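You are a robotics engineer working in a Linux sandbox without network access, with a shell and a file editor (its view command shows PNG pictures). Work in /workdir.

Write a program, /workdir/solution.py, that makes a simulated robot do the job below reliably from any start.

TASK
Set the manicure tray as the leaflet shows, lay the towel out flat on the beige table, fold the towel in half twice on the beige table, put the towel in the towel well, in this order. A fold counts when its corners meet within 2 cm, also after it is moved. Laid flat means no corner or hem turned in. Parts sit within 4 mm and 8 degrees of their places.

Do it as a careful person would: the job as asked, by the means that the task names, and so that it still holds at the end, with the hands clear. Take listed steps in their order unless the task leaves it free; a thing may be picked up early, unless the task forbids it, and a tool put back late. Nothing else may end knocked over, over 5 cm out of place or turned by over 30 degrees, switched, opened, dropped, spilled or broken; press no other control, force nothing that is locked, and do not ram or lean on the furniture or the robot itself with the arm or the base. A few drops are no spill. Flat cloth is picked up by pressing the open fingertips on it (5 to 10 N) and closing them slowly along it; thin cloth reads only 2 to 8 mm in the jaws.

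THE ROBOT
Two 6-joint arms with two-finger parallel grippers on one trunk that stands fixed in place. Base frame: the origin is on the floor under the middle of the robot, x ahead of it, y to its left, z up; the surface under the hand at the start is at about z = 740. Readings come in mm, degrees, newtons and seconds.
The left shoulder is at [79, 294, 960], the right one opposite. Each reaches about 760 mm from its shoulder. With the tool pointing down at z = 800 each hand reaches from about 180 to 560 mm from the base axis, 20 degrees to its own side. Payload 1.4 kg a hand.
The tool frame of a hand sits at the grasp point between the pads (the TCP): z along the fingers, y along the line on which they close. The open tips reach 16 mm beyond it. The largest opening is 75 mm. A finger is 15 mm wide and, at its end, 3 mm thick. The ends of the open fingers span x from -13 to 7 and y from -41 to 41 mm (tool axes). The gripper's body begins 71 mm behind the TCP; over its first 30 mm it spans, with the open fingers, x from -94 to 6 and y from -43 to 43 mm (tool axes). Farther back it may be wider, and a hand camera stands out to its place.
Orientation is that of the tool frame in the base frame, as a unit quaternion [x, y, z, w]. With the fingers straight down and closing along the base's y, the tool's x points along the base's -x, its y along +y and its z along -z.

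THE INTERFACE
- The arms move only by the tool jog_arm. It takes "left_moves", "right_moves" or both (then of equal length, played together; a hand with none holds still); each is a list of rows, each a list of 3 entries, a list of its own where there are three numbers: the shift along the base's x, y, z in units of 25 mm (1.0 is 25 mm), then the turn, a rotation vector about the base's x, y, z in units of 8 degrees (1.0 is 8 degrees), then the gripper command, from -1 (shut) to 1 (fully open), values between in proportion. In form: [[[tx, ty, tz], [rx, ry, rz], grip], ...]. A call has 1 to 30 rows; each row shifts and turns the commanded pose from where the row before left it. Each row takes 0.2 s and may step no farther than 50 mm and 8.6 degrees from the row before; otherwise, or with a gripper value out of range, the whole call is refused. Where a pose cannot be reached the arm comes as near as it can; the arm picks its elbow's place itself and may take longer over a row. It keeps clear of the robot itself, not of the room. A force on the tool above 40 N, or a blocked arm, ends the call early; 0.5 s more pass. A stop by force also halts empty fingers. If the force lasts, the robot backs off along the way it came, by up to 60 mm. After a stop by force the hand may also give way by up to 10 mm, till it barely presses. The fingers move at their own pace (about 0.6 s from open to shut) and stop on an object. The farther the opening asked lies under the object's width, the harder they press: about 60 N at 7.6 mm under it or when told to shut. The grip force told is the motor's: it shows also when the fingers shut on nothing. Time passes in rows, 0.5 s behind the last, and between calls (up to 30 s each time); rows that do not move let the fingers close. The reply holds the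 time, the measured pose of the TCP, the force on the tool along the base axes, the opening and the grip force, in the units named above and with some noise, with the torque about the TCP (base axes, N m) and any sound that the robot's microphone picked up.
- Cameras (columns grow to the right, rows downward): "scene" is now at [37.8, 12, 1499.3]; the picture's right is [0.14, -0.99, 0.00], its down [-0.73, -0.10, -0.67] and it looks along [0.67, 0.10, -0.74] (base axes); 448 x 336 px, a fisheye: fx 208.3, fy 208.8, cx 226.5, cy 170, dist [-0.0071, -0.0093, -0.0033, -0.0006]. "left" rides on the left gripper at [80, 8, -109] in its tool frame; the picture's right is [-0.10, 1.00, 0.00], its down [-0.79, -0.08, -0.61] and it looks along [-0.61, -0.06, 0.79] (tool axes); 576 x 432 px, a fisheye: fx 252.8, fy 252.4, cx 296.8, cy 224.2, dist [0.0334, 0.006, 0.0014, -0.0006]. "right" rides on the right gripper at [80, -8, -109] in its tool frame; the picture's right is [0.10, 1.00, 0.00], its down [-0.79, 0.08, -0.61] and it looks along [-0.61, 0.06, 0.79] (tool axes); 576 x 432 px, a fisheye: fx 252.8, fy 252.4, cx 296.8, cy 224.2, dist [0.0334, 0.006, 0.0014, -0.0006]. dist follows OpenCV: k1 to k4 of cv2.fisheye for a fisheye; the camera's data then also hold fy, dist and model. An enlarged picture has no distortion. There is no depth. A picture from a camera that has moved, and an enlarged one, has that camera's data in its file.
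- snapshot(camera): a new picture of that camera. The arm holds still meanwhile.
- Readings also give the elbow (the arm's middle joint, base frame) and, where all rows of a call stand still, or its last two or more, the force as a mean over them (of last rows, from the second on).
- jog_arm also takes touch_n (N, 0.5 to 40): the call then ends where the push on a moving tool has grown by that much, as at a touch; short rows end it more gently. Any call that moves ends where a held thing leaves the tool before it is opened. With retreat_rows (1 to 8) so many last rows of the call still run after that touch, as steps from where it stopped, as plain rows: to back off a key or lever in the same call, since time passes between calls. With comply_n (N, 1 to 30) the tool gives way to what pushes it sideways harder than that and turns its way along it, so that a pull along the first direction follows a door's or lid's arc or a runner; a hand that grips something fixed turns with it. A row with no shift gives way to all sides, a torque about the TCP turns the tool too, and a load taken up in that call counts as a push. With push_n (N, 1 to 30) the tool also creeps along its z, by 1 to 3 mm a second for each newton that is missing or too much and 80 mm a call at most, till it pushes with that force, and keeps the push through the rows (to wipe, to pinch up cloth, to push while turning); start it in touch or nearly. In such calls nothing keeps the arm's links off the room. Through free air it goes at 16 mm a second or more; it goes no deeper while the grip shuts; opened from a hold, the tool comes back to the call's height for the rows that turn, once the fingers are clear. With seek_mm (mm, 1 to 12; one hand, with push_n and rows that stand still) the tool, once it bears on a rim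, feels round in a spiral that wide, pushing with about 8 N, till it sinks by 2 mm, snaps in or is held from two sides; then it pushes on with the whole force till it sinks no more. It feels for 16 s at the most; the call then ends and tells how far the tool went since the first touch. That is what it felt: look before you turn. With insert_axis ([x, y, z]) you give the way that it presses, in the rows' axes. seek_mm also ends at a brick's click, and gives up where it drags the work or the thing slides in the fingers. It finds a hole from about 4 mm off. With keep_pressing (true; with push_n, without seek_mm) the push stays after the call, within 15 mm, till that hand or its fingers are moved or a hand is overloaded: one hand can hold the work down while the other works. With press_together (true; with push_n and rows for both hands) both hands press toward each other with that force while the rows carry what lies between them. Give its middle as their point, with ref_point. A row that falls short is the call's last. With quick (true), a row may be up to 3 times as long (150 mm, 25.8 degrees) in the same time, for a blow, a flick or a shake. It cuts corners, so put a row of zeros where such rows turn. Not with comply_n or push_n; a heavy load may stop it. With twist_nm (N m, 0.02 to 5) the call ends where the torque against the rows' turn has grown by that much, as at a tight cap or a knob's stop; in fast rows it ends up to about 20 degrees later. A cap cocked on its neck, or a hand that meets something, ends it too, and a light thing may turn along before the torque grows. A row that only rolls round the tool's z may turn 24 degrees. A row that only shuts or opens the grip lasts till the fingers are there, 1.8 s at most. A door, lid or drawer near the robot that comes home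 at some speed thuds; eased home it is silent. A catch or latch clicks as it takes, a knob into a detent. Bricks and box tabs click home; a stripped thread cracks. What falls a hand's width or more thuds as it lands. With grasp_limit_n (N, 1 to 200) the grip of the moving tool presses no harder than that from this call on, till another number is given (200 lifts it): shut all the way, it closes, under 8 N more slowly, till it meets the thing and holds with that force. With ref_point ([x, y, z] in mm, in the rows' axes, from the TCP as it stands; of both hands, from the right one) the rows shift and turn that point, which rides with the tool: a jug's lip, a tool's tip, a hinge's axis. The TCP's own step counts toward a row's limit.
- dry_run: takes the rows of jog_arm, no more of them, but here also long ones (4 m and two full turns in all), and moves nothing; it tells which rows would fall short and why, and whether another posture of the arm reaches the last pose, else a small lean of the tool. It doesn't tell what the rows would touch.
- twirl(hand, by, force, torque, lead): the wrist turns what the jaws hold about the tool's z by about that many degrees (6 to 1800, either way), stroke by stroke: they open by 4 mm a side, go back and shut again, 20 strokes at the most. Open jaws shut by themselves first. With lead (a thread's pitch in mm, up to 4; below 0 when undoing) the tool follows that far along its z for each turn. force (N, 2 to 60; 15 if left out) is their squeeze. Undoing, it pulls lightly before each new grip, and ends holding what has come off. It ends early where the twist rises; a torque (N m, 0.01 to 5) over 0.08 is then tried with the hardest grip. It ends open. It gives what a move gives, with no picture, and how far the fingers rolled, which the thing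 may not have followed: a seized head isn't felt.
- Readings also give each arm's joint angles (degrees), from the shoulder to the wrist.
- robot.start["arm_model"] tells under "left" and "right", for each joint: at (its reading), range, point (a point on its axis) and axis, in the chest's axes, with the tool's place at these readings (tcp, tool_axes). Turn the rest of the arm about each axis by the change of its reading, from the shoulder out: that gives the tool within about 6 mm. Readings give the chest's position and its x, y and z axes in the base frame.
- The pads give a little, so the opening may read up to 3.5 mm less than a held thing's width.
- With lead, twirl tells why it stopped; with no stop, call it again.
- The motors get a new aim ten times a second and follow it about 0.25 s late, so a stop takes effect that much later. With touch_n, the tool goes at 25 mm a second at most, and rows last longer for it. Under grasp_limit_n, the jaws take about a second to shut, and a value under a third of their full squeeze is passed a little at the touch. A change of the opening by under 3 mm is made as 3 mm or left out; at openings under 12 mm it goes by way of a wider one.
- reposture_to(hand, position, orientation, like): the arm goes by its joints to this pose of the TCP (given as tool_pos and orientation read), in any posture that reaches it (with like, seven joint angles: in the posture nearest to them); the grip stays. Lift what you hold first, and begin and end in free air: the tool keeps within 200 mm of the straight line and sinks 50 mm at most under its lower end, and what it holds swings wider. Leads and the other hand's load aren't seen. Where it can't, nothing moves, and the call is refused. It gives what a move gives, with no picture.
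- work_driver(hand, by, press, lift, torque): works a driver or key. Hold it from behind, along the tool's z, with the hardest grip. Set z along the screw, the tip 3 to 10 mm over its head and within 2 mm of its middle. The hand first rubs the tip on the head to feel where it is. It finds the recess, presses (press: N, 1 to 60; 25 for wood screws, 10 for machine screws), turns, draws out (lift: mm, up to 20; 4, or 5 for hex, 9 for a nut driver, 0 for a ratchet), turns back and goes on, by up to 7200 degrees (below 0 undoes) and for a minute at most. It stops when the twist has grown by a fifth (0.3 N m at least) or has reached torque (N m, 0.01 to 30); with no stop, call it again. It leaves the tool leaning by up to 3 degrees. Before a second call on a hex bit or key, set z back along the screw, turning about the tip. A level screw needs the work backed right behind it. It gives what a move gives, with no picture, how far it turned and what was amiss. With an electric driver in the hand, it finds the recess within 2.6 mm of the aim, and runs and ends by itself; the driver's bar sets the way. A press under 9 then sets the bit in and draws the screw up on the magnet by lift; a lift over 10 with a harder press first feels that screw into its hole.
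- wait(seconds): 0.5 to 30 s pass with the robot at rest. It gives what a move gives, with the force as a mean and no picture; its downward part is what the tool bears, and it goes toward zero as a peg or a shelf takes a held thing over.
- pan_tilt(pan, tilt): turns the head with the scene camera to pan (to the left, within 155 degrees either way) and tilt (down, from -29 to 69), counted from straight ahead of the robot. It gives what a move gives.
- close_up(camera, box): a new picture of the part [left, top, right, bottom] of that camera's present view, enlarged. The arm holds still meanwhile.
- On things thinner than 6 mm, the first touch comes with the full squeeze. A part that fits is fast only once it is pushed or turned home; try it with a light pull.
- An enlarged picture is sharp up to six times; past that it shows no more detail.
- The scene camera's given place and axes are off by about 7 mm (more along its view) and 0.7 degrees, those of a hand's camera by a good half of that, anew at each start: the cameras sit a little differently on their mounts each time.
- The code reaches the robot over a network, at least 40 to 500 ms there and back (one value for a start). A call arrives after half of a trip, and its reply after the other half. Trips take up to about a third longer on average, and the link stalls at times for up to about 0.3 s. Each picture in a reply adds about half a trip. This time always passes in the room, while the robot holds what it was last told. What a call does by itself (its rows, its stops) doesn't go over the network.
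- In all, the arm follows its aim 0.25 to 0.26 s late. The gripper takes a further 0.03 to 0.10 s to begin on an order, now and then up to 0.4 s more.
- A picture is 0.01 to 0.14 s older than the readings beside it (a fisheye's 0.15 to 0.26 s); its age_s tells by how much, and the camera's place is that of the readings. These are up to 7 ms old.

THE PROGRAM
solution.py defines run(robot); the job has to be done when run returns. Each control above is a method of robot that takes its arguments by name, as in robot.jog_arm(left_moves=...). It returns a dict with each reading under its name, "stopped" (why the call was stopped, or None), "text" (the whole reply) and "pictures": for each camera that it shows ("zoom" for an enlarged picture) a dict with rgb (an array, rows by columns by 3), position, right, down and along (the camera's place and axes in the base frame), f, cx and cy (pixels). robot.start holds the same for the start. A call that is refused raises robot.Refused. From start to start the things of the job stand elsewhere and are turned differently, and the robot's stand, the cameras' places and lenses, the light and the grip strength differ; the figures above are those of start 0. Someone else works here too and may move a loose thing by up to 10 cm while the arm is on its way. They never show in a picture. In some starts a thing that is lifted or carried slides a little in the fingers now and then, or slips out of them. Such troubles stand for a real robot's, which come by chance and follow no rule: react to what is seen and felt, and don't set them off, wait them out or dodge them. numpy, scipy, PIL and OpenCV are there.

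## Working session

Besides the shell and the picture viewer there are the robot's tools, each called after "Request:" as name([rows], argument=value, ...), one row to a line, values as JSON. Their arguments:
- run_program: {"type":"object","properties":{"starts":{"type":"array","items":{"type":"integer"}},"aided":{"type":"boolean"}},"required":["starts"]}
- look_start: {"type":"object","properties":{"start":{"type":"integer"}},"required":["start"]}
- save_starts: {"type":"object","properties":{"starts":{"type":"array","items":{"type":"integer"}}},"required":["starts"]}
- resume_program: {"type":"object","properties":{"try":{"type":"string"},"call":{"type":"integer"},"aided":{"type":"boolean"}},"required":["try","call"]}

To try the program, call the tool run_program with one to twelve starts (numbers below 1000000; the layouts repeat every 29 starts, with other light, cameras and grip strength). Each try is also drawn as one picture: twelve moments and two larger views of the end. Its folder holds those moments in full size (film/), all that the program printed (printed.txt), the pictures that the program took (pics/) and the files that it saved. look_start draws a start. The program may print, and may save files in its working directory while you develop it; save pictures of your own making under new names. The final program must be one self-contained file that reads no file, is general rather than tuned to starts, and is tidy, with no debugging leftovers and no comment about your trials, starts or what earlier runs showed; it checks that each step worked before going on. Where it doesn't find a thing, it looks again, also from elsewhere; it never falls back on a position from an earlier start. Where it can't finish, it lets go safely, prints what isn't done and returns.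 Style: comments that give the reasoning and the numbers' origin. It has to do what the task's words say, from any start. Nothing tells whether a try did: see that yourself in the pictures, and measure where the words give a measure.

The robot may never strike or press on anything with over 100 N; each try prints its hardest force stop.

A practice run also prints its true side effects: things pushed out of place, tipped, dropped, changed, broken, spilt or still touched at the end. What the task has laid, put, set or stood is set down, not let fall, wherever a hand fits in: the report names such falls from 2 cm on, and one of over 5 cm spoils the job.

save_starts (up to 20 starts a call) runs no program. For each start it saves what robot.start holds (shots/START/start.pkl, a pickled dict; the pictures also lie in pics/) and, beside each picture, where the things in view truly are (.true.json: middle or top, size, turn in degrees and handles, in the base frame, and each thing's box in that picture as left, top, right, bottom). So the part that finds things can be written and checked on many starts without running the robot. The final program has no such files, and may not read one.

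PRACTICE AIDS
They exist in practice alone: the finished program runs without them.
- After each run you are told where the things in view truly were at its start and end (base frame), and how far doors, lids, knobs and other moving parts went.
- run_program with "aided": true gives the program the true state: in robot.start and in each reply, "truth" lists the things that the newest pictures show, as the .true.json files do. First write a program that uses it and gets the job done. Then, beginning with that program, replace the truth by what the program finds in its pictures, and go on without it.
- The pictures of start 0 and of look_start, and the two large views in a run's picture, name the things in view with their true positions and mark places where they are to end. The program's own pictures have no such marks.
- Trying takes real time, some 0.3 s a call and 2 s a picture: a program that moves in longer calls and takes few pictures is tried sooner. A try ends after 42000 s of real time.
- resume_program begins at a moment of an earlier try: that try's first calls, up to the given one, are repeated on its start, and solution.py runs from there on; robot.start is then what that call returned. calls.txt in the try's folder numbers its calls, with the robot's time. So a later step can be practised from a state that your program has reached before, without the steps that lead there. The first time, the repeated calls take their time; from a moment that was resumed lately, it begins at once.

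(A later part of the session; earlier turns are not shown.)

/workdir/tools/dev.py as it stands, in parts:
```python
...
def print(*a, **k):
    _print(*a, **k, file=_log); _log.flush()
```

Request:
run_program(starts=[226,227,228,229,230,231,232,233,234,235,236,237])

```text
start 226: the program ran to its end; ended at 1167 s after 806 calls; force stops 0; side effects: none; picture: runs/071_start226/film.png
truly, at the start (base frame, mm): manicure tray middle [447.0, -110.0, 752.0], turned 94.0 degrees; hand lotion bottle middle [472.0, -544.0, 789.0], turned 45.0 degrees; cleanser bottle middle [474.0, -248.0, 767.0], turned 3.0 degrees; shine block middle [595.0, -433.0, 782.0], turned 70.0 degrees; salon file middle [523.0, -316.0, 805.0], turned -90.0 degrees; soaking cup middle [398.0, -305.0, 769.0], turned -140.0 degrees; cuticle cream jar middle [321.0, -356.0, 770.0], turned -57.0 degrees; dappen pot middle [405.0, -472.0, 758.0], turned -9.0 degrees; cuticle pusher middle [375.0, -395.0, 806.0], turned -90.0 degrees; towel middle [467.0, 146.0, 762.0], its own corners [[543.0, 227.0, 744.0], [473.0, 155.0, 743.0], [320.0, 69.0, 748.0], [493.0, 229.0, 750.0]], 30% lying open; beige table top [627.0, -490.0, 740.0], turned -90.0 degrees; towel well top [509.0, -106.0, 746.0], turned 94.0 degrees; manicure board middle [410.0, -355.0, 754.0], turned -90.0 degrees
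truly, at the end (base frame, mm): manicure tray middle [447.0, -110.0, 752.0], turned 94.0 degrees; hand lotion bottle middle [331.0, -201.0, 795.0], turned 154.0 degrees; cleanser bottle middle [326.0, -138.0, 788.0], turned 43.0 degrees; shine block middle [322.0, -82.0, 788.0], turned -176.0 degrees; salon file middle [318.0, -30.0, 801.0], turned 94.0 degrees; soaking cup middle [393.0, -191.0, 767.0], turned 179.0 degrees; cuticle cream jar middle [388.0, -126.0, 768.0], turned -84.0 degrees; dappen pot middle [384.0, -69.0, 764.0], turned 160.0 degrees; cuticle pusher middle [380.0, -21.0, 802.0], turned -41.0 degrees; towel middle [518.0, -104.0, 758.0], its own corners [[570.0, -185.0, 761.0], [581.0, -183.0, 753.0], [570.0, -187.0, 749.0], [563.0, -184.0, 766.0]], 26% lying open; beige table top [627.0, -490.0, 740.0], turned -90.0 degrees; towel well top [509.0, -106.0, 746.0], turned 94.0 degrees
Done.

start 227: the program ran to its end; ended at 930 s after 729 calls; force stops 0; side effects: none; picture: runs/071_start227/film.png
truly, at the start (base frame, mm): manicure tray middle [421.0, -14.0, 752.0], turned -96.0 degrees; hand lotion bottle middle [366.0, -454.0, 789.0], turned -107.0 degrees; cleanser bottle middle [342.0, -365.0, 782.0], turned 1.0 degrees; shine block middle [294.0, -437.0, 782.0], turned 67.0 degrees; salon file middle [523.0, -215.0, 805.0], turned -90.0 degrees; soaking cup middle [566.0, -410.0, 761.0], turned -109.0 degrees; cuticle cream jar middle [347.0, -212.0, 770.0], turned 119.0 degrees; dappen pot middle [580.0, -333.0, 758.0], turned 128.0 degrees; cuticle pusher middle [375.0, -295.0, 806.0], turned -90.0 degrees; towel middle [411.0, 250.0, 764.0], its own corners [[523.0, 262.0, 744.0], [420.0, 260.0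, 743.0], [260.0, 284.0, 753.0], [486.0, 294.0, 758.0]], 29% lying open; beige table top [627.0, -390.0, 740.0], turned -90.0 degrees; towel well top [359.0, -8.0, 746.0], turned -96.0 degrees; manicure board middle [410.0, -255.0, 754.0], turned -90.0 degrees
truly, at the end (base frame, mm): manicure tray middle [421.0, -14.0, 752.0], turned -96.0 degrees; hand lotion bottle middle [551.0, 54.0, 795.0], turned -67.0 degrees; cleanser bottle middle [544.0, -10.0, 788.0], turned 41.0 degrees; shine block middle [538.0, -64.0, 788.0], turned 175.0 degrees; salon file middle [532.0, -117.0, 801.0], turned -97.0 degrees; soaking cup middle [488.0, 55.0, 767.0], turned -144.0 degrees; cuticle cream jar middle [482.0, -11.0, 768.0], turned 129.0 degrees; dappen pot middle [476.0, -66.0, 764.0], turned 168.0 degrees; cuticle pusher middle [471.0, -113.0, 802.0], turned -4.0 degrees; towel middle [360.0, -18.0, 758.0], its own corners [[421.0, -100.0, 762.0], [416.0, -103.0, 753.0], [402.0, -104.0, 749.0], [403.0, -104.0, 771.0]], 28% lying open; beige table top [627.0, -390.0, 740.0], turned -90.0 degrees; towel well top [359.0, -8.0, 746.0], turned -96.0 degrees
Tray: the cup is no longer there
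Done.

start 228: the program ran to its end; ended at 1701 s after 1416 calls; force stops 1, the hardest at 40 N; side effects: none; picture: runs/071_start228/film.png
truly, at the start (base frame, mm): manicure tray middle [508.0, -11.0, 752.0], turned -1.0 degrees; hand lotion bottle middle [351.0, -536.0, 789.0], turned 96.0 degrees; cleanser bottle middle [530.0, -276.0, 790.0], turned 28.0 degrees; shine block middle [528.0, -445.0, 752.0], turned 0.0 degrees; salon file middle [573.0, -265.0, 805.0], turned -90.0 degrees; soaking cup middle [312.0, -437.0, 761.0], turned -35.0 degrees; cuticle cream jar middle [379.0, -240.0, 770.0], turned 88.0 degrees; dappen pot middle [612.0, -430.0, 758.0], turned -22.0 degrees; cuticle pusher middle [425.0, -345.0, 806.0], turned -90.0 degrees; towel middle [518.0, 248.0, 763.0], its own corners [[614.0, 309.0, 744.0], [527.0, 257.0, 743.0], [357.0, 207.0, 747.0], [568.0, 321.0, 763.0]], 29% lying open; beige table top [677.0, -440.0, 740.0], turned -90.0 degrees; towel well top [507.0, -73.0, 746.0], turned -1.0 degrees; manicure board middle [460.0, -305.0, 754.0], turned -90.0 degrees
truly, at the end (base frame, mm): manicure tray middle [512.0, -32.0, 752.0], turned 0.0 degrees; hand lotion bottle middle [430.0, 91.0, 795.0], turned -101.0 degrees; cleanser bottle middle [494.0, 90.0, 788.0], turned 117.0 degrees; shine block middle [549.0, 91.0, 788.0], turned 90.0 degrees; salon file middle [602.0, 92.0, 801.0], turned 0.0 degrees; soaking cup middle [436.0, 30.0, 767.0], turned 38.0 degrees; cuticle cream jar middle [502.0, 28.0, 768.0], turned -138.0 degrees; dappen pot middle [557.0, 29.0, 764.0], turned 7.0 degrees; cuticle pusher middle [606.0, 29.0, 802.0], turned -14.0 degrees; towel middle [507.0, -110.0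, 762.0], its own corners [[461.0, -31.0, 753.0], [465.0, -19.0, 760.0], [458.0, -26.0, 767.0], [458.0, -42.0, 749.0]], 27% lying open; beige table top [677.0, -440.0, 740.0], turned -90.0 degrees; towel well top [512.0, -94.0, 746.0], turned 0.0 degrees
l: the left hand cannot get at the cloth
Towel: the left hand cannot get at the cloth
Towel: the left hand cannot get at the cloth
Towel: the left hand cannot get at the cloth
Towel: the left hand cannot get at the cloth
Towel: the left hand cannot get at the cloth
Towel: the left hand cannot get at the cloth
Towel: the left hand cannot get at the cloth
Towel: the left hand cannot get at the cloth
Towel: the left hand cannot get at the cloth
Towel: the left hand cannot get at the cloth
Towel: the left hand cannot get at the cloth
Towel: the left hand cannot get at the cloth
Towel: the left hand cannot get at the cloth
Towel: the left hand cannot get at the cloth
Towel: the left hand cannot get at the cloth
Towel: the left hand cannot get at the cloth
Towel: the left hand cannot get at the cloth
Towel: the left hand cannot get at the cloth
Towel: the left hand cannot get at the cloth
Towel: the left hand cannot get at the cloth
Towel: the left hand cannot get at the cloth
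Towel: the left hand cannot get at the cloth
Towel: the left hand cannot get at the cloth
Towel: the left hand cannot get at the cloth
Towel: the left hand cannot get at the cloth
Towel: the left hand cannot get at the cloth
Towel: the left hand cannot get at the cloth
Towel: the left hand cannot get at the cloth
Towel: the left hand cannot get at the cloth
Towel: the left hand cannot get at the cloth
Towel: the left hand cannot get at the cloth
Towel: the left hand cannot get at the cloth
Towel: the left hand cannot get at the cloth
Towel: the left hand cannot get at the cloth
Towel: the left hand cannot get at the cloth
Towel: the left hand cannot get at the cloth
Towel: the left hand cannot get at the cloth
Towel: the left hand cannot get at the cloth
Towel: the left hand cannot get at the cloth
Towel: the left hand cannot get at the cloth
Towel: the left hand cannot get at the cloth
Towel: the left hand cannot get at the cloth
Towel: the left hand cannot get at the cloth
Towel: the left hand cannot get at the cloth
Towel: the left hand cannot get at the cloth
Towel: the left hand cannot get at the cloth
Towel: the left hand cannot get at the cloth
Towel: the left hand cannot get at the cloth
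Towel: the left hand cannot get at the cloth
Towel: the left hand cannot get at the cloth
Towel: the left hand cannot get at the cloth
Towel: the left hand cannot get at the cloth
Stopped: the towel would not lie flat and fold
Not done: laying the towel flat, folding it and putting it in the well.

start 229: the program ran to its end; ended at 1156 s after 732 calls; force stops 0; side effects: none; picture: runs/071_start229/film.png
truly, at the start (base frame, mm): manicure tray middle [434.0, -7.0, 752.0], turned -80.0 degrees; hand lotion bottle middle [588.0, -310.0, 789.0], turned -178.0 degrees; cleanser bottle middle [239.0, -229.0, 782.0], turned -165.0 degrees; shine block middle [476.0, -379.0, 782.0], turned 127.0 degrees; salon file middle [523.0, -215.0, 805.0], turned -90.0 degrees; soaking cup middle [357.0, -506.0, 761.0], turned 7.0 degrees; cuticle cream jar middle [609.0, -484.0, 762.0], turned -92.0 degrees; dappen pot middle [365.0, -249.0, 766.0], turned 33.0 degrees; cuticle pusher middle [375.0, -295.0, 806.0], turned -90.0 degrees; towel middle [428.0, 185.0, 763.0], its own corners [[524.0, 246.0, 744.0], [437.0, 194.0, 743.0], [268.0, 146.0, 753.0], [479.0, 257.0, 765.0]], 28% lying open; beige table top [627.0, -390.0, 740.0], turned -90.0 degrees; towel well top [373.0, -17.0, 746.0], turned -80.0 degrees; manicure board middle [410.0, -255.0, 754.0], turned -90.0 degrees
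truly, at the end (base frame, mm): manicure tray middle [434.0, -7.0, 752.0], turned -80.0 degrees; hand lotion bottle middle [541.0, 94.0, 795.0], turned -167.0 degrees; cleanser bottle middle [551.0, 31.0, 788.0], turned 175.0 degrees; shine block middle [560.0, -23.0, 788.0], turned 100.0 degrees; salon file middle [571.0, -76.0, 801.0], turned -80.0 degrees; soaking cup middle [480.0, 78.0, 767.0], turned 48.0 degrees; cuticle cream jar middle [492.0, 12.0, 768.0], turned -22.0 degrees; dappen pot middle [501.0, -43.0, 764.0], turned 148.0 degrees; cuticle pusher middle [509.0, -89.0, 802.0], turned 11.0 degrees; towel middle [379.0, -22.0, 758.0], its own corners [[454.0, -89.0, 762.0], [454.0, -89.0, 755.0], [448.0, -91.0, 749.0], [439.0, -92.0, 769.0]], 27% lying open; beige table top [627.0, -390.0, 740.0], turned -90.0 degrees; towel well top [373.0, -17.0, 746.0], turned -80.0 degrees
Done.

start 230: the program ran to its end; ended at 1623 s after 1058 calls; force stops 0; side effects: none; picture: runs/071_start230/film.png
truly, at the start (base frame, mm): manicure tray middle [474.0, 87.0, 752.0], turned 167.0 degrees; hand lotion bottle middle [510.0, -317.0, 789.0], turned -122.0 degrees; cleanser bottle middle [662.0, -239.0, 773.0], turned 134.0 degrees; shine block middle [542.0, -227.0, 790.0], turned -79.0 degrees; salon file middle [573.0, -165.0, 805.0], turned -90.0 degrees; soaking cup middle [495.0, -163.0, 769.0], turned 79.0 degrees; cuticle cream jar middle [469.0, -470.0, 762.0], turned -138.0 degrees; dappen pot middle [322.0, -364.0, 758.0], turned -81.0 degrees; cuticle pusher middle [425.0, -245.0, 806.0], turned -90.0 degrees; towel middle [535.0, 285.0, 766.0], its own corners [[618.0, 357.0, 744.0], [541.0, 293.0, 743.0],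 [395.0, 209.0, 754.0], [563.0, 351.0, 743.0]], 26% lying open; beige table top [677.0, -340.0, 740.0], turned -90.0 degrees; towel well top [488.0, 148.0, 746.0], turned 167.0 degrees; manicure board middle [460.0, -205.0, 754.0], turned -90.0 degrees
truly, at the end (base frame, mm): manicure tray middle [467.0, 72.0, 752.0], turned 168.0 degrees; hand lotion bottle middle [521.0, -65.0, 795.0], turned -89.0 degrees; cleanser bottle middle [459.0, -50.0, 788.0], turned -104.0 degrees; shine block middle [403.0, -38.0, 788.0], turned -12.0 degrees; salon file middle [353.0, -28.0, 801.0], turned -12.0 degrees; soaking cup middle [529.0, -2.0, 767.0], turned 54.0 degrees; cuticle cream jar middle [463.0, 11.0, 768.0], turned -74.0 degrees; dappen pot middle [409.0, 24.0, 764.0], turned 134.0 degrees; cuticle pusher middle [363.0, 34.0, 802.0], turned -41.0 degrees; towel middle [488.0, 123.0, 758.0], its own corners [[427.0, 175.0, 749.0], [413.0, 194.0, 766.0], [413.0, 201.0, 759.0], [424.0, 195.0, 749.0]], 28% lying open; beige table top [677.0, -340.0, 740.0], turned -90.0 degrees; towel well top [480.0, 133.0, 746.0], turned 168.0 degrees
Tray: the cup is no longer there
Tray: the arm stopped: stopped in row 6 (left hand): the held thing left the tool; the commanded pose is now the measured one
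Done.

start 231: the program ran to its end; ended at 1028 s after 785 calls; force stops 0; side effects: none; picture: runs/071_start231/film.png
truly, at the start (base frame, mm): manicure tray middle [366.0, -61.0, 752.0], turned -75.0 degrees; hand lotion bottle middle [495.0, -481.0, 789.0], turned 80.0 degrees; cleanser bottle middle [542.0, -304.0, 782.0], turned -180.0 degrees; shine block middle [533.0, -418.0, 782.0], turned 84.0 degrees; salon file middle [471.0, -257.0, 805.0], turned -90.0 degrees; soaking cup middle [450.0, -409.0, 761.0], turned 78.0 degrees; cuticle cream jar middle [221.0, -294.0, 770.0], turned -29.0 degrees; dappen pot middle [296.0, -450.0, 758.0], turned -134.0 degrees; cuticle pusher middle [324.0, -339.0, 806.0], turned -90.0 degrees; towel middle [373.0, 169.0, 765.0], its own corners [[430.0, 266.0, 743.0], [367.0, 179.0, 743.0], [246.0, 63.0, 752.0], [378.0, 249.0, 757.0]], 27% lying open; beige table top [577.0, -440.0, 740.0], turned -90.0 degrees; towel well top [306.0, -77.0, 746.0], turned -75.0 degrees; manicure board middle [359.0, -298.0, 754.0], turned -90.0 degrees
truly, at the end (base frame, mm): manicure tray middle [368.0, -66.0, 752.0], turned -73.0 degrees; hand lotion bottle middle [461.0, 47.0, 795.0], turned 156.0 degrees; cleanser bottle middle [480.0, -15.0, 788.0], turned -88.0 degrees; shine block middle [495.0, -69.0, 788.0], turned -164.0 degrees; salon file middle [513.0, -117.0, 801.0], turned -73.0 degrees; soaking cup middle [403.0, 23.0, 767.0], turned -121.0 degrees; cuticle cream jar middle [423.0, -40.0, 768.0], turned 92.0 degrees; dappen pot middle [439.0, -93.0, 764.0], turned -86.0 degrees; cuticle pusher middle [452.0, -140.0, 802.0], turned 17.0 degrees; towel middle [318.0, -86.0,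 758.0], its own corners [[280.0, -175.0, 754.0], [284.0, -188.0, 763.0], [300.0, -181.0, 770.0], [277.0, -170.0, 749.0]], 28% lying open; beige table top [577.0, -440.0, 740.0], turned -90.0 degrees; towel well top [308.0, -84.0, 746.0], turned -73.0 degrees
Tray: the arm stopped: stopped in row 7 (right hand): the held thing left the tool; the commanded pose is now the measured one
Done.

start 232: the program ran to its end; ended at 1962 s after 1249 calls; force stops 1, the hardest at 40 N; side effects: none; picture: runs/071_start232/film.png
truly, at the start (base frame, mm): manicure tray middle [425.0, 16.0, 752.0], turned -89.0 degrees; hand lotion bottle middle [605.0, -326.0, 768.0], turned -117.0 degrees; cleanser bottle middle [430.0, -504.0, 782.0], turned 74.0 degrees; shine block middle [542.0, -382.0, 782.0], turned 152.0 degrees; salon file middle [522.0, -215.0, 805.0], turned -90.0 degrees; soaking cup middle [308.0, -430.0, 761.0], turned -95.0 degrees; cuticle cream jar middle [244.0, -225.0, 766.0], turned -176.0 degrees; dappen pot middle [470.0, -406.0, 758.0], turned 161.0 degrees; cuticle pusher middle [375.0, -295.0, 806.0], turned -90.0 degrees; towel middle [410.0, 228.0, 764.0], its own corners [[500.0, 294.0, 744.0], [417.0, 238.0, 743.0], [254.0, 177.0, 750.0], [454.0, 303.0, 762.0]], 28% lying open; beige table top [627.0, -390.0, 740.0], turned -90.0 degrees; towel well top [363.0, 15.0, 746.0], turned -89.0 degrees; manicure board middle [410.0, -255.0, 754.0], turned -90.0 degrees
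truly, at the end (base frame, mm): manicure tray middle [425.0, 16.0, 752.0], turned -89.0 degrees; hand lotion bottle middle [546.0, 98.0, 795.0], turned -79.0 degrees; cleanser bottle middle [548.0, 35.0, 788.0], turned -166.0 degrees; shine block middle [548.0, -21.0, 788.0], turned 180.0 degrees; salon file middle [544.0, -73.0, 801.0], turned -89.0 degrees; soaking cup middle [483.0, 92.0, 767.0], turned -21.0 degrees; cuticle cream jar middle [486.0, 27.0, 768.0], turned 4.0 degrees; dappen pot middle [486.0, -30.0, 764.0], turned -171.0 degrees; cuticle pusher middle [487.0, -77.0, 802.0], turned -1.0 degrees; towel middle [362.0, 9.0, 758.0], its own corners [[304.0, -75.0, 762.0], [300.0, -70.0, 757.0], [311.0, -76.0, 749.0], [309.0, -72.0, 772.0]], 27% lying open; beige table top [627.0, -390.0, 740.0], turned -90.0 degrees; towel well top [363.0, 15.0, 746.0], turned -89.0 degrees
Towel: the arm stopped: stopped in row 9 (left hand): the force on the tool passed its limit at 40 N (the readings are from after the stop); the commanded pose is now the measured one
Towel: the left hand got no cloth
Towel: the arm stopped: row 5 (row 5: the arm would meet the robot's body; short by 7.0 mm and 1.0 degrees)
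Not done: standing the file in its hole.

start 233: the program ran to its end; ended at 1393 s after 936 calls; force stops 0; side effects: none; picture: runs/071_start233/film.png
truly, at the start (base frame, mm): manicure tray middle [385.0, -49.0, 752.0], turned -91.0 degrees; hand lotion bottle middle [468.0, -427.0, 758.0], turned 4.0 degrees; cleanser bottle middle [348.0, -471.0, 782.0], turned -127.0 degrees; shine block middle [304.0, -408.0, 782.0], turned -79.0 degrees; salon file middle [524.0, -246.0, 805.0], turned -88.0 degrees; soaking cup middle [529.0, -316.0, 769.0], turned 127.0 degrees; cuticle cream jar middle [515.0, -491.0, 762.0], turned 22.0 degrees; dappen pot middle [458.0, -296.0, 766.0], turned -3.0 degrees; cuticle pusher middle [379.0, -332.0, 806.0], turned -88.0 degrees; towel middle [475.0, 195.0, 764.0], its own corners [[572.0, 256.0, 744.0], [485.0, 208.0, 743.0], [319.0, 156.0, 749.0], [517.0, 267.0, 763.0]], 25% lying open; beige table top [627.0, -440.0, 740.0], turned -90.0 degrees; towel well top [324.0, -47.0, 746.0], turned -91.0 degrees; manicure board middle [413.0, -290.0, 754.0], turned -88.0 degrees
truly, at the end (base frame, mm): manicure tray middle [386.0, -49.0, 752.0], turned -91.0 degrees; hand lotion bottle middle [509.0, 30.0, 795.0], turned 50.0 degrees; cleanser bottle middle [508.0, -34.0, 788.0], turned -8.0 degrees; shine block middle [506.0, -90.0, 788.0], turned -1.0 degrees; salon file middle [505.0, -142.0, 801.0], turned -92.0 degrees; soaking cup middle [446.0, 26.0, 767.0], turned 143.0 degrees; cuticle cream jar middle [445.0, -40.0, 768.0], turned 96.0 degrees; dappen pot middle [445.0, -96.0, 764.0], turned 100.0 degrees; cuticle pusher middle [443.0, -143.0, 802.0], turned 1.0 degrees;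 towel middle [326.0, -56.0, 758.0], its own corners [[387.0, -135.0, 761.0], [391.0, -135.0, 753.0], [377.0, -139.0, 749.0], [377.0, -136.0, 769.0]], 27% lying open; beige table top [627.0, -440.0, 740.0], turned -90.0 degrees; towel well top [324.0, -47.0, 746.0], turned -91.0 degrees
Tray: the file does not go down into its place
Done.

start 234: the program ran to its end; ended at 3237 s after 1455 calls; force stops 0; side effects: none; picture: runs/071_start234/film.png
truly, at the start (base frame, mm): manicure tray middle [395.0, -58.0, 752.0], turned -5.0 degrees; hand lotion bottle middle [490.0, -350.0, 797.0], turned 58.0 degrees; cleanser bottle middle [382.0, -529.0, 782.0], turned 90.0 degrees; shine block middle [285.0, -410.0, 790.0], turned -176.0 degrees; salon file middle [466.0, -303.0, 805.0], turned -89.0 degrees; soaking cup middle [197.0, -516.0, 761.0], turned 81.0 degrees; cuticle cream jar middle [536.0, -460.0, 762.0], turned -140.0 degrees; dappen pot middle [444.0, -489.0, 758.0], turned -60.0 degrees; cuticle pusher middle [319.0, -385.0, 806.0], turned -89.0 degrees; towel middle [360.0, 171.0, 764.0], its own corners [[473.0, 206.0, 745.0], [372.0, 177.0, 743.0], [197.0, 188.0, 755.0], [425.0, 215.0, 757.0]], 28% lying open; beige table top [577.0, -490.0, 740.0], turned -90.0 degrees; towel well top [390.0, -120.0, 746.0], turned -5.0 degrees; manicure board middle [354.0, -344.0, 754.0], turned -89.0 degrees
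truly, at the end (base frame, mm): manicure tray middle [391.0, -89.0, 752.0], turned -7.0 degrees; hand lotion bottle middle [325.0, 44.0, 795.0], turned 65.0 degrees; cleanser bottle middle [389.0, 35.0, 788.0], turned 143.0 degrees; shine block middle [445.0, 28.0, 788.0], turned -97.0 degrees; salon file middle [496.0, 22.0, 801.0], turned 173.0 degrees; soaking cup middle [323.0, -18.0, 767.0], turned 14.0 degrees; cuticle cream jar middle [389.0, -28.0, 768.0], turned 58.0 degrees; dappen pot middle [445.0, -35.0, 764.0], turned -158.0 degrees; cuticle pusher middle [493.0, -46.0, 802.0], turned -34.0 degrees; towel middle [382.0, -152.0, 759.0], its own corners [[304.0, -205.0, 755.0], [292.0, -201.0, 751.0], [288.0, -183.0, 759.0], [316.0, -202.0, 749.0]], 27% lying open; beige table top [577.0, -490.0, 740.0], turned -90.0 degrees; towel well top [383.0, -150.0, 746.0], turned -7.0 degrees
Tray: the jar is no longer there
Towel: the arm stopped: stopped in row 14 (right hand): the held thing left the tool; the commanded pose is now the measured one
Towel: the arm stopped: stopped in row 4 (left hand): the held thing left the tool; the commanded pose is now the measured one
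Done.

start 235: the program ran to its end; ended at 1247 s after 818 calls; force stops 0; side effects: none; picture: runs/071_start235/film.png
truly, at the start (base frame, mm): manicure tray middle [488.0, -43.0, 752.0], turned -84.0 degrees; hand lotion bottle middle [423.0, -278.0, 797.0], turned 151.0 degrees; cleanser bottle middle [356.0, -348.0, 790.0], turned -85.0 degrees; shine block middle [517.0, -322.0, 790.0], turned -95.0 degrees; salon file middle [573.0, -265.0, 805.0], turned -90.0 degrees; soaking cup middle [524.0, -560.0, 761.0], turned -2.0 degrees; cuticle cream jar middle [588.0, -424.0, 762.0], turned 129.0 degrees; dappen pot middle [270.0, -370.0, 754.0], turned 82.0 degrees; cuticle pusher middle [425.0, -345.0, 806.0], turned -90.0 degrees; towel middle [472.0, 150.0, 766.0], its own corners [[540.0, 233.0, 743.0], [466.0, 158.0, 743.0], [331.0, 70.0, 764.0], [493.0, 233.0, 763.0]], 26% lying open; beige table top [677.0, -440.0, 740.0], turned -90.0 degrees; towel well top [427.0, -49.0, 746.0], turned -84.0 degrees; manicure board middle [460.0, -305.0, 754.0], turned -90.0 degrees
truly, at the end (base frame, mm): manicure tray middle [488.0, -43.0, 752.0], turned -84.0 degrees; hand lotion bottle middle [601.0, 50.0, 795.0], turned -131.0 degrees; cleanser bottle middle [607.0, -14.0, 788.0], turned 24.0 degrees; shine block middle [613.0, -68.0, 788.0], turned -84.0 degrees; salon file middle [621.0, -120.0, 801.0], turned -84.0 degrees; soaking cup middle [539.0, 38.0, 767.0], turned 31.0 degrees; cuticle cream jar middle [547.0, -28.0, 768.0], turned 178.0 degrees; dappen pot middle [270.0, -370.0, 754.0], turned 82.0 degrees; cuticle pusher middle [558.0, -131.0, 802.0], turned -57.0 degrees; towel middle [440.0, -51.0, 758.0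], its own corners [[374.0, -118.0, 752.0], [376.0, -135.0, 759.0], [382.0, -133.0, 768.0], [384.0, -123.0, 749.0]], 27% lying open; beige table top [677.0, -440.0, 740.0], turned -90.0 degrees; towel well top [427.0, -49.0, 746.0], turned -84.0 degrees
Tray: a pose on the way is out of reach
Tray: no hand can get at the pot
Tray: no hand can get at the pot
Tray: no hand can get at the pot
Tray: no hand can get at the pot
Not done: standing the pot in its hole.

start 236: the program ran to its end; ended at 1441 s after 942 calls; force stops 0; side effects: none; picture: runs/071_start236/film.png
truly, at the start (base frame, mm): manicure tray middle [420.0, 2.0, 752.0], turned 10.0 degrees; hand lotion bottle middle [451.0, -221.0, 797.0], turned -139.0 degrees; cleanser bottle middle [594.0, -242.0, 782.0], turned 164.0 degrees; shine block middle [661.0, -406.0, 782.0], turned 22.0 degrees; salon file middle [523.0, -215.0, 805.0], turned -90.0 degrees; soaking cup middle [275.0, -407.0, 761.0], turned 89.0 degrees; cuticle cream jar middle [233.0, -214.0, 762.0], turned 139.0 degrees; dappen pot middle [445.0, -460.0, 758.0], turned -32.0 degrees; cuticle pusher middle [375.0, -295.0, 806.0], turned -90.0 degrees; towel middle [439.0, 218.0, 766.0], its own corners [[526.0, 285.0, 743.0], [445.0, 223.0, 743.0], [290.0, 164.0, 743.0], [474.0, 290.0, 749.0]], 25% lying open; beige table top [627.0, -390.0, 740.0], turned -90.0 degrees; towel well top [431.0, -59.0, 746.0], turned 10.0 degrees; manicure board middle [410.0, -255.0, 754.0], turned -90.0 degrees
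truly, at the end (base frame, mm): manicure tray middle [422.0, -2.0, 752.0], turned 11.0 degrees; hand lotion bottle middle [319.0, 103.0, 795.0], turned -54.0 degrees; cleanser bottle middle [381.0, 114.0, 788.0], turned -151.0 degrees; shine block middle [437.0, 125.0, 788.0], turned 101.0 degrees; salon file middle [487.0, 134.0, 801.0], turned -169.0 degrees; soaking cup middle [336.0, 42.0, 767.0], turned -95.0 degrees; cuticle cream jar middle [400.0, 56.0, 768.0], turned 150.0 degrees; dappen pot middle [456.0, 66.0, 764.0], turned 25.0 degrees; cuticle pusher middle [503.0, 75.0, 802.0], turned -34.0 degrees; towel middle [433.0, -73.0, 758.0], its own corners [[358.0, -15.0, 766.0], [355.0, -24.0, 749.0], [358.0, -8.0, 753.0], [347.0, -7.0, 757.0]], 28% lying open; beige table top [627.0, -390.0, 740.0], turned -90.0 degrees; towel well top [434.0, -63.0, 746.0], turned 11.0 degrees
Done.

start 237: the program ran to its end; ended at 1200 s after 827 calls; force stops 0; side effects: none; picture: runs/071_start237/film.png
truly, at the start (base frame, mm): manicure tray middle [424.0, -66.0, 752.0], turned 158.0 degrees; hand lotion bottle middle [599.0, -324.0, 789.0], turned -165.0 degrees; cleanser bottle middle [351.0, -320.0, 790.0], turned 54.0 degrees; shine block middle [454.0, -308.0, 790.0], turned 57.0 degrees; salon file middle [505.0, -312.0, 805.0], turned -90.0 degrees; soaking cup middle [295.0, -590.0, 761.0], turned 169.0 degrees; cuticle cream jar middle [403.0, -465.0, 760.0], turned 0.0 degrees; dappen pot middle [583.0, -477.0, 758.0], turned -157.0 degrees; cuticle pusher middle [357.0, -392.0, 806.0], turned -90.0 degrees; towel middle [467.0, 153.0, 764.0], its own corners [[565.0, 207.0, 745.0], [471.0, 163.0, 743.0], [314.0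, 137.0, 744.0], [520.0, 223.0, 757.0]], 25% lying open; beige table top [627.0, -490.0, 740.0], turned -90.0 degrees; towel well top [447.0, -9.0, 746.0], turned 158.0 degrees; manicure board middle [392.0, -352.0, 754.0], turned -90.0 degrees
truly, at the end (base frame, mm): manicure tray middle [427.0, -85.0, 752.0], turned 156.0 degrees; hand lotion bottle middle [453.0, -230.0, 795.0], turned -128.0 degrees; cleanser bottle middle [394.0, -204.0, 788.0], turned 105.0 degrees; shine block middle [342.0, -181.0, 788.0], turned 66.0 degrees; salon file middle [295.0, -160.0, 801.0], turned -24.0 degrees; soaking cup middle [473.0, -169.0, 767.0], turned -20.0 degrees; cuticle cream jar middle [412.0, -143.0, 768.0], turned 99.0 degrees; dappen pot middle [360.0, -121.0, 764.0], turned 103.0 degrees; cuticle pusher middle [317.0, -101.0, 802.0], turned -27.0 degrees; towel middle [445.0, -31.0, 758.0], its own corners [[348.0, -64.0, 761.0], [349.0, -58.0, 750.0], [352.0, -45.0, 749.0], [353.0, -55.0, 770.0]], 28% lying open; beige table top [627.0, -490.0, 740.0], turned -90.0 degrees; towel well top [452.0, -28.0, 746.0], turned 156.0 degrees
Towel: the right hand got no cloth
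Done.
```

```bash
cd /workdir && ls runs/071_start228 && cat > tools/endgap.py <<'E'
import sys,numpy as np
from scipy.spatial.distance import pdist
C={226:[[570,-185,761],[581,-183,753],[570,-187,749],[563,-184,766]],227:[[421,-100,762],[416,-103,753],[402,-104,749],[403,-104,771]],228:[[461,-31,753],[465,-19,760],[458,-26,767],[458,-42,749]],229:[[454,-89,762],[454,-89,755],[448,-91,749],[439,-92,769]],230:[[427,175,749],[413,194,766],[413,201,759],[424,195,749]],231:[[280,-175,754],[284,-188,763],[300,-181,770],[277,-170,749]],232:[[304,-75,762],[300,-70,757],[311,-76,749],[309,-72,772]],233:[[387,-135,761],[391,-135,753],[377,-139,749],[377,-136,769]],234:[[304,-205,755],[292,-201,751],[288,-183,759],[316,-202,749]],235:[[374,-118,752],[376,-135,759],[382,-133,768],[384,-123,749]],236:[[358,-15,766],[355,-24,749],[358,-8,753],[347,-7,757]],237:[[348,-64,761],[349,-58,750],[352,-45,749],[353,-55,770]]}
for k,c in C.items(): c=np.array(c,float); print(k,'horizontal %.0f  3d %.0f'%(pdist(c[:,:2]).max(),pdist(c).max()))
E
python tools/endgap.py; for s in 228 230 231 232 234 235; do echo == $s; uniq -c runs/071_start$s/printed.txt | cut -c1-200; ls runs/071_start$s/pics | wc -l; done
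```

```text
calls.txt
film
film.png
pics
printed.txt
solution.py
226 horizontal 18  3d 22
227 horizontal 19  3d 23
228 horizontal 24  3d 26
229 horizontal 15  3d 22
230 horizontal 30  3d 31
231 horizontal 25  3d 33
232 horizontal 13  3d 23
233 horizontal 15  3d 21
234 horizontal 34  3d 35
235 horizontal 17  3d 23
236 horizontal 19  3d 20
237 horizontal 19  3d 23
== 228
      1 Tray: a pose on the way is out of reach
      1 Towel: the arm stopped: stopped in row 15 (left hand): the force on the tool passed its limit at 40 N (the readings are from after the stop); the commanded pose is now the measured one
      1 Towel: it lies over the well's rim
     73 Towel: the left hand cannot get at the cloth
      1 Stopped: the towel would not lie flat and fold
      1 Not done: laying the towel flat, folding it and putting it in the well.
1542
== 230
      1 Tray: the cup is no longer there
      1 Tray: the arm stopped: stopped in row 6 (left hand): the held thing left the tool; the commanded pose is now the measured one
      1 Done.
736
== 231
      1 Tray: the arm stopped: stopped in row 7 (right hand): the held thing left the tool; the commanded pose is now the measured one
      1 Done.
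542
== 232
      1 Towel: the arm stopped: stopped in row 9 (left hand): the force on the tool passed its limit at 40 N (the readings are from after the stop); the commanded pose is now the measured one
      1 Towel: the left hand got no cloth
      1 Towel: the arm stopped: row 5 (row 5: the arm would meet the robot's body; short by 7.0 mm and 1.0 degrees)
      1 Not done: standing the file in its hole.
706
== 234
      1 Tray: the jar is no longer there
      1 Towel: the arm stopped: stopped in row 14 (right hand): the held thing left the tool; the commanded pose is now the measured one
      1 Towel: the arm stopped: stopped in row 4 (left hand): the held thing left the tool; the commanded pose is now the measured one
      1 Done.
792
== 235
      1 Tray: a pose on the way is out of reach
      4 Tray: no hand can get at the pot
      1 Not done: standing the pot in its hole.
566
```

View /workdir/runs/071_start228/film.png

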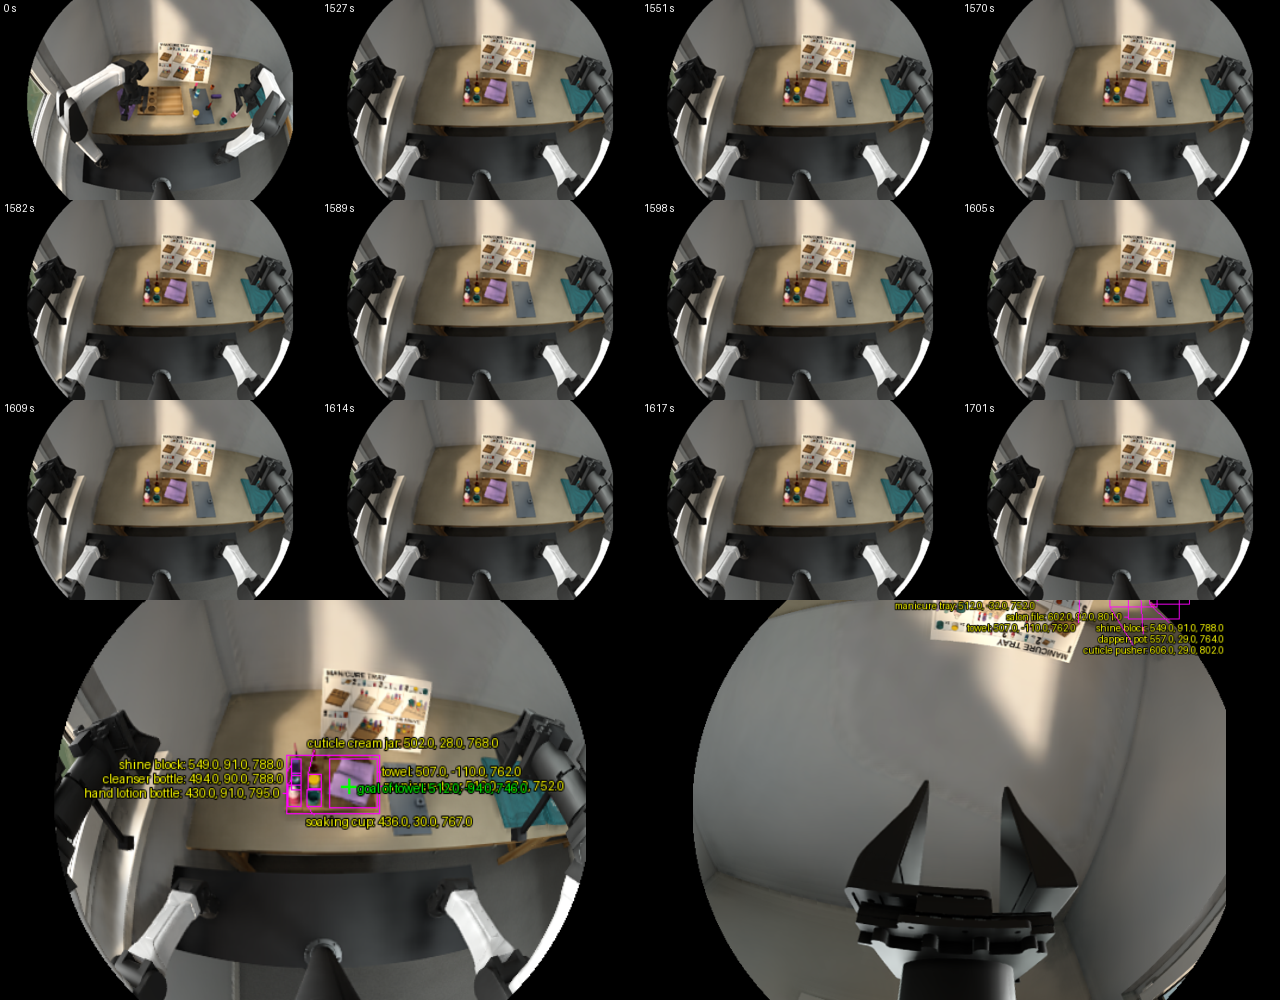

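```bash
cd /workdir && ls -l --time-style=full-iso solution.py runs/071_*/film.png runs/071_start226/calls.txt | awk '{print $7,$9}'; ls runs/071_start228/pics | tail -8; tail -5 runs/071_start228/calls.txt; cat runs/071_start228/pics/$(ls runs/071_start228/pics | grep zoom.json | tail -1) | head -c 900; cat tools/mont.py
```

```text
00:00:00.000000000 runs/071_start226/calls.txt
00:00:00.000000000 runs/071_start226/film.png
00:00:00.000000000 runs/071_start227/film.png
00:00:00.000000000 runs/071_start228/film.png
00:00:00.000000000 runs/071_start229/film.png
00:00:00.000000000 runs/071_start230/film.png
00:00:00.000000000 runs/071_start231/film.png
00:00:00.000000000 runs/071_start232/film.png
00:00:00.000000000 runs/071_start233/film.png
00:00:00.000000000 runs/071_start234/film.png
00:00:00.000000000 runs/071_start235/film.png
00:00:00.000000000 runs/071_start236/film.png
00:00:00.000000000 runs/071_start237/film.png
14:11:20.924607933 solution.py
996_scene.json
996_scene.png
997_zoom.json
997_zoom.png
998_scene.json
998_scene.png
999_zoom.json
999_zoom.png
1412 1694.6 s snapshot
1413 1695.0 s close_up
1414 1695.3 s dry_run
1415 1699.6 s jog_arm
1416 1700.5 s reposture_to
{"position": [24.7, -0.0, 1482.5], "right": [-0.0003, -1.0, 0.0], "down": [-0.8662, 0.0003, -0.4996], "along": [0.4996, -0.0002, -0.8662], "f": 1197.9, "cx": 61.7, "cy": 322.5, "age_s": 0.151}import sys
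from PIL import Image
out=sys.argv[1]; nc=int(sys.argv[2]); sc=float(sys.argv[3]); fs=sys.argv[4:]
ims=[Image.open(f).convert('RGB') for f in fs]
ims=[i.resize((int(i.width*sc),int(i.height*sc)),Image.LANCZOS) if sc!=1 else i for i in ims]
w=max(i.width for i in ims);h=max(i.height for i in ims)
W=Image.new('RGB',(w*nc,h*((len(ims)+nc-1)//nc)))
for k,i in enumerate(ims): W.paste(i,(w*(k%nc),h*(k//nc)))
W.save(out)
```

```bash
cd /workdir && cat > tools/tpics.py <<'E'
# tpics.py out batch start:lastN ...   towel zooms of unaided runs
import sys,glob,json,cv2,numpy as np
rows=[]
for a in sys.argv[3:]:
    s,n=a.split(':'); fs=sorted(glob.glob(f'/workdir/runs/{sys.argv[2]}_start{s}/pics/*_zoom.png'),key=lambda f:int(f.split('/')[-1].split('_')[0])); L=[]
    for f in fs:
        if json.load(open(f[:-3]+'json'))['position'][2]<1400: continue
        im=cv2.imread(f); c=np.log(im.astype(float)+8); m=np.minimum(c[...,0]-c[...,1],3*(c[...,2]-c[...,1])+.3)>.12
        if m.mean()>.2 and (not L or im.shape!=L[-1][1].shape or np.abs(cv2.blur(im,(9,9)).astype(float)-cv2.blur(L[-1][1],(9,9))).mean()>4): L.append((f,im))
    print(s,[f.split('/')[-1][:-9] for f,_ in L][:40])
    lo,hi=(map(int,n.split('/')) if '/' in n else (-int(n),None))
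    for f,im in L[lo:hi]:
        k=330/max(im.shape[:2]); im=cv2.resize(im,None,fx=k,fy=k,interpolation=cv2.INTER_AREA); o=np.zeros((330,330,3),np.uint8); o[:im.shape[0],:im.shape[1]]=im; cv2.putText(o,s+' '+f.split('/')[-1][:-9],(3,14),0,.5,(255,255,255),1); rows.append(o)
rows+=[rows[0]*0]*(-len(rows)%4); cv2.imwrite(sys.argv[1],np.vstack([np.hstack(rows[i:i+4]) for i in range(0,len(rows),4)]))
E
python tools/tpics.py v/m.png 071 230:4 231:4 234:4 228:3/7
```

```text
230 ['967', '1004', '1020', '1046', '1063']
231 ['674', '707', '745', '767', '784', '820']
234 ['685', '722', '755', '779', '813', '843', '876', '893', '1036', '1070', '1107', '1167', '1273', '1323', '1345', '1362', '1397', '1420', '1437', '1456', '1475']
228 ['837', '875', '896', '914']
```

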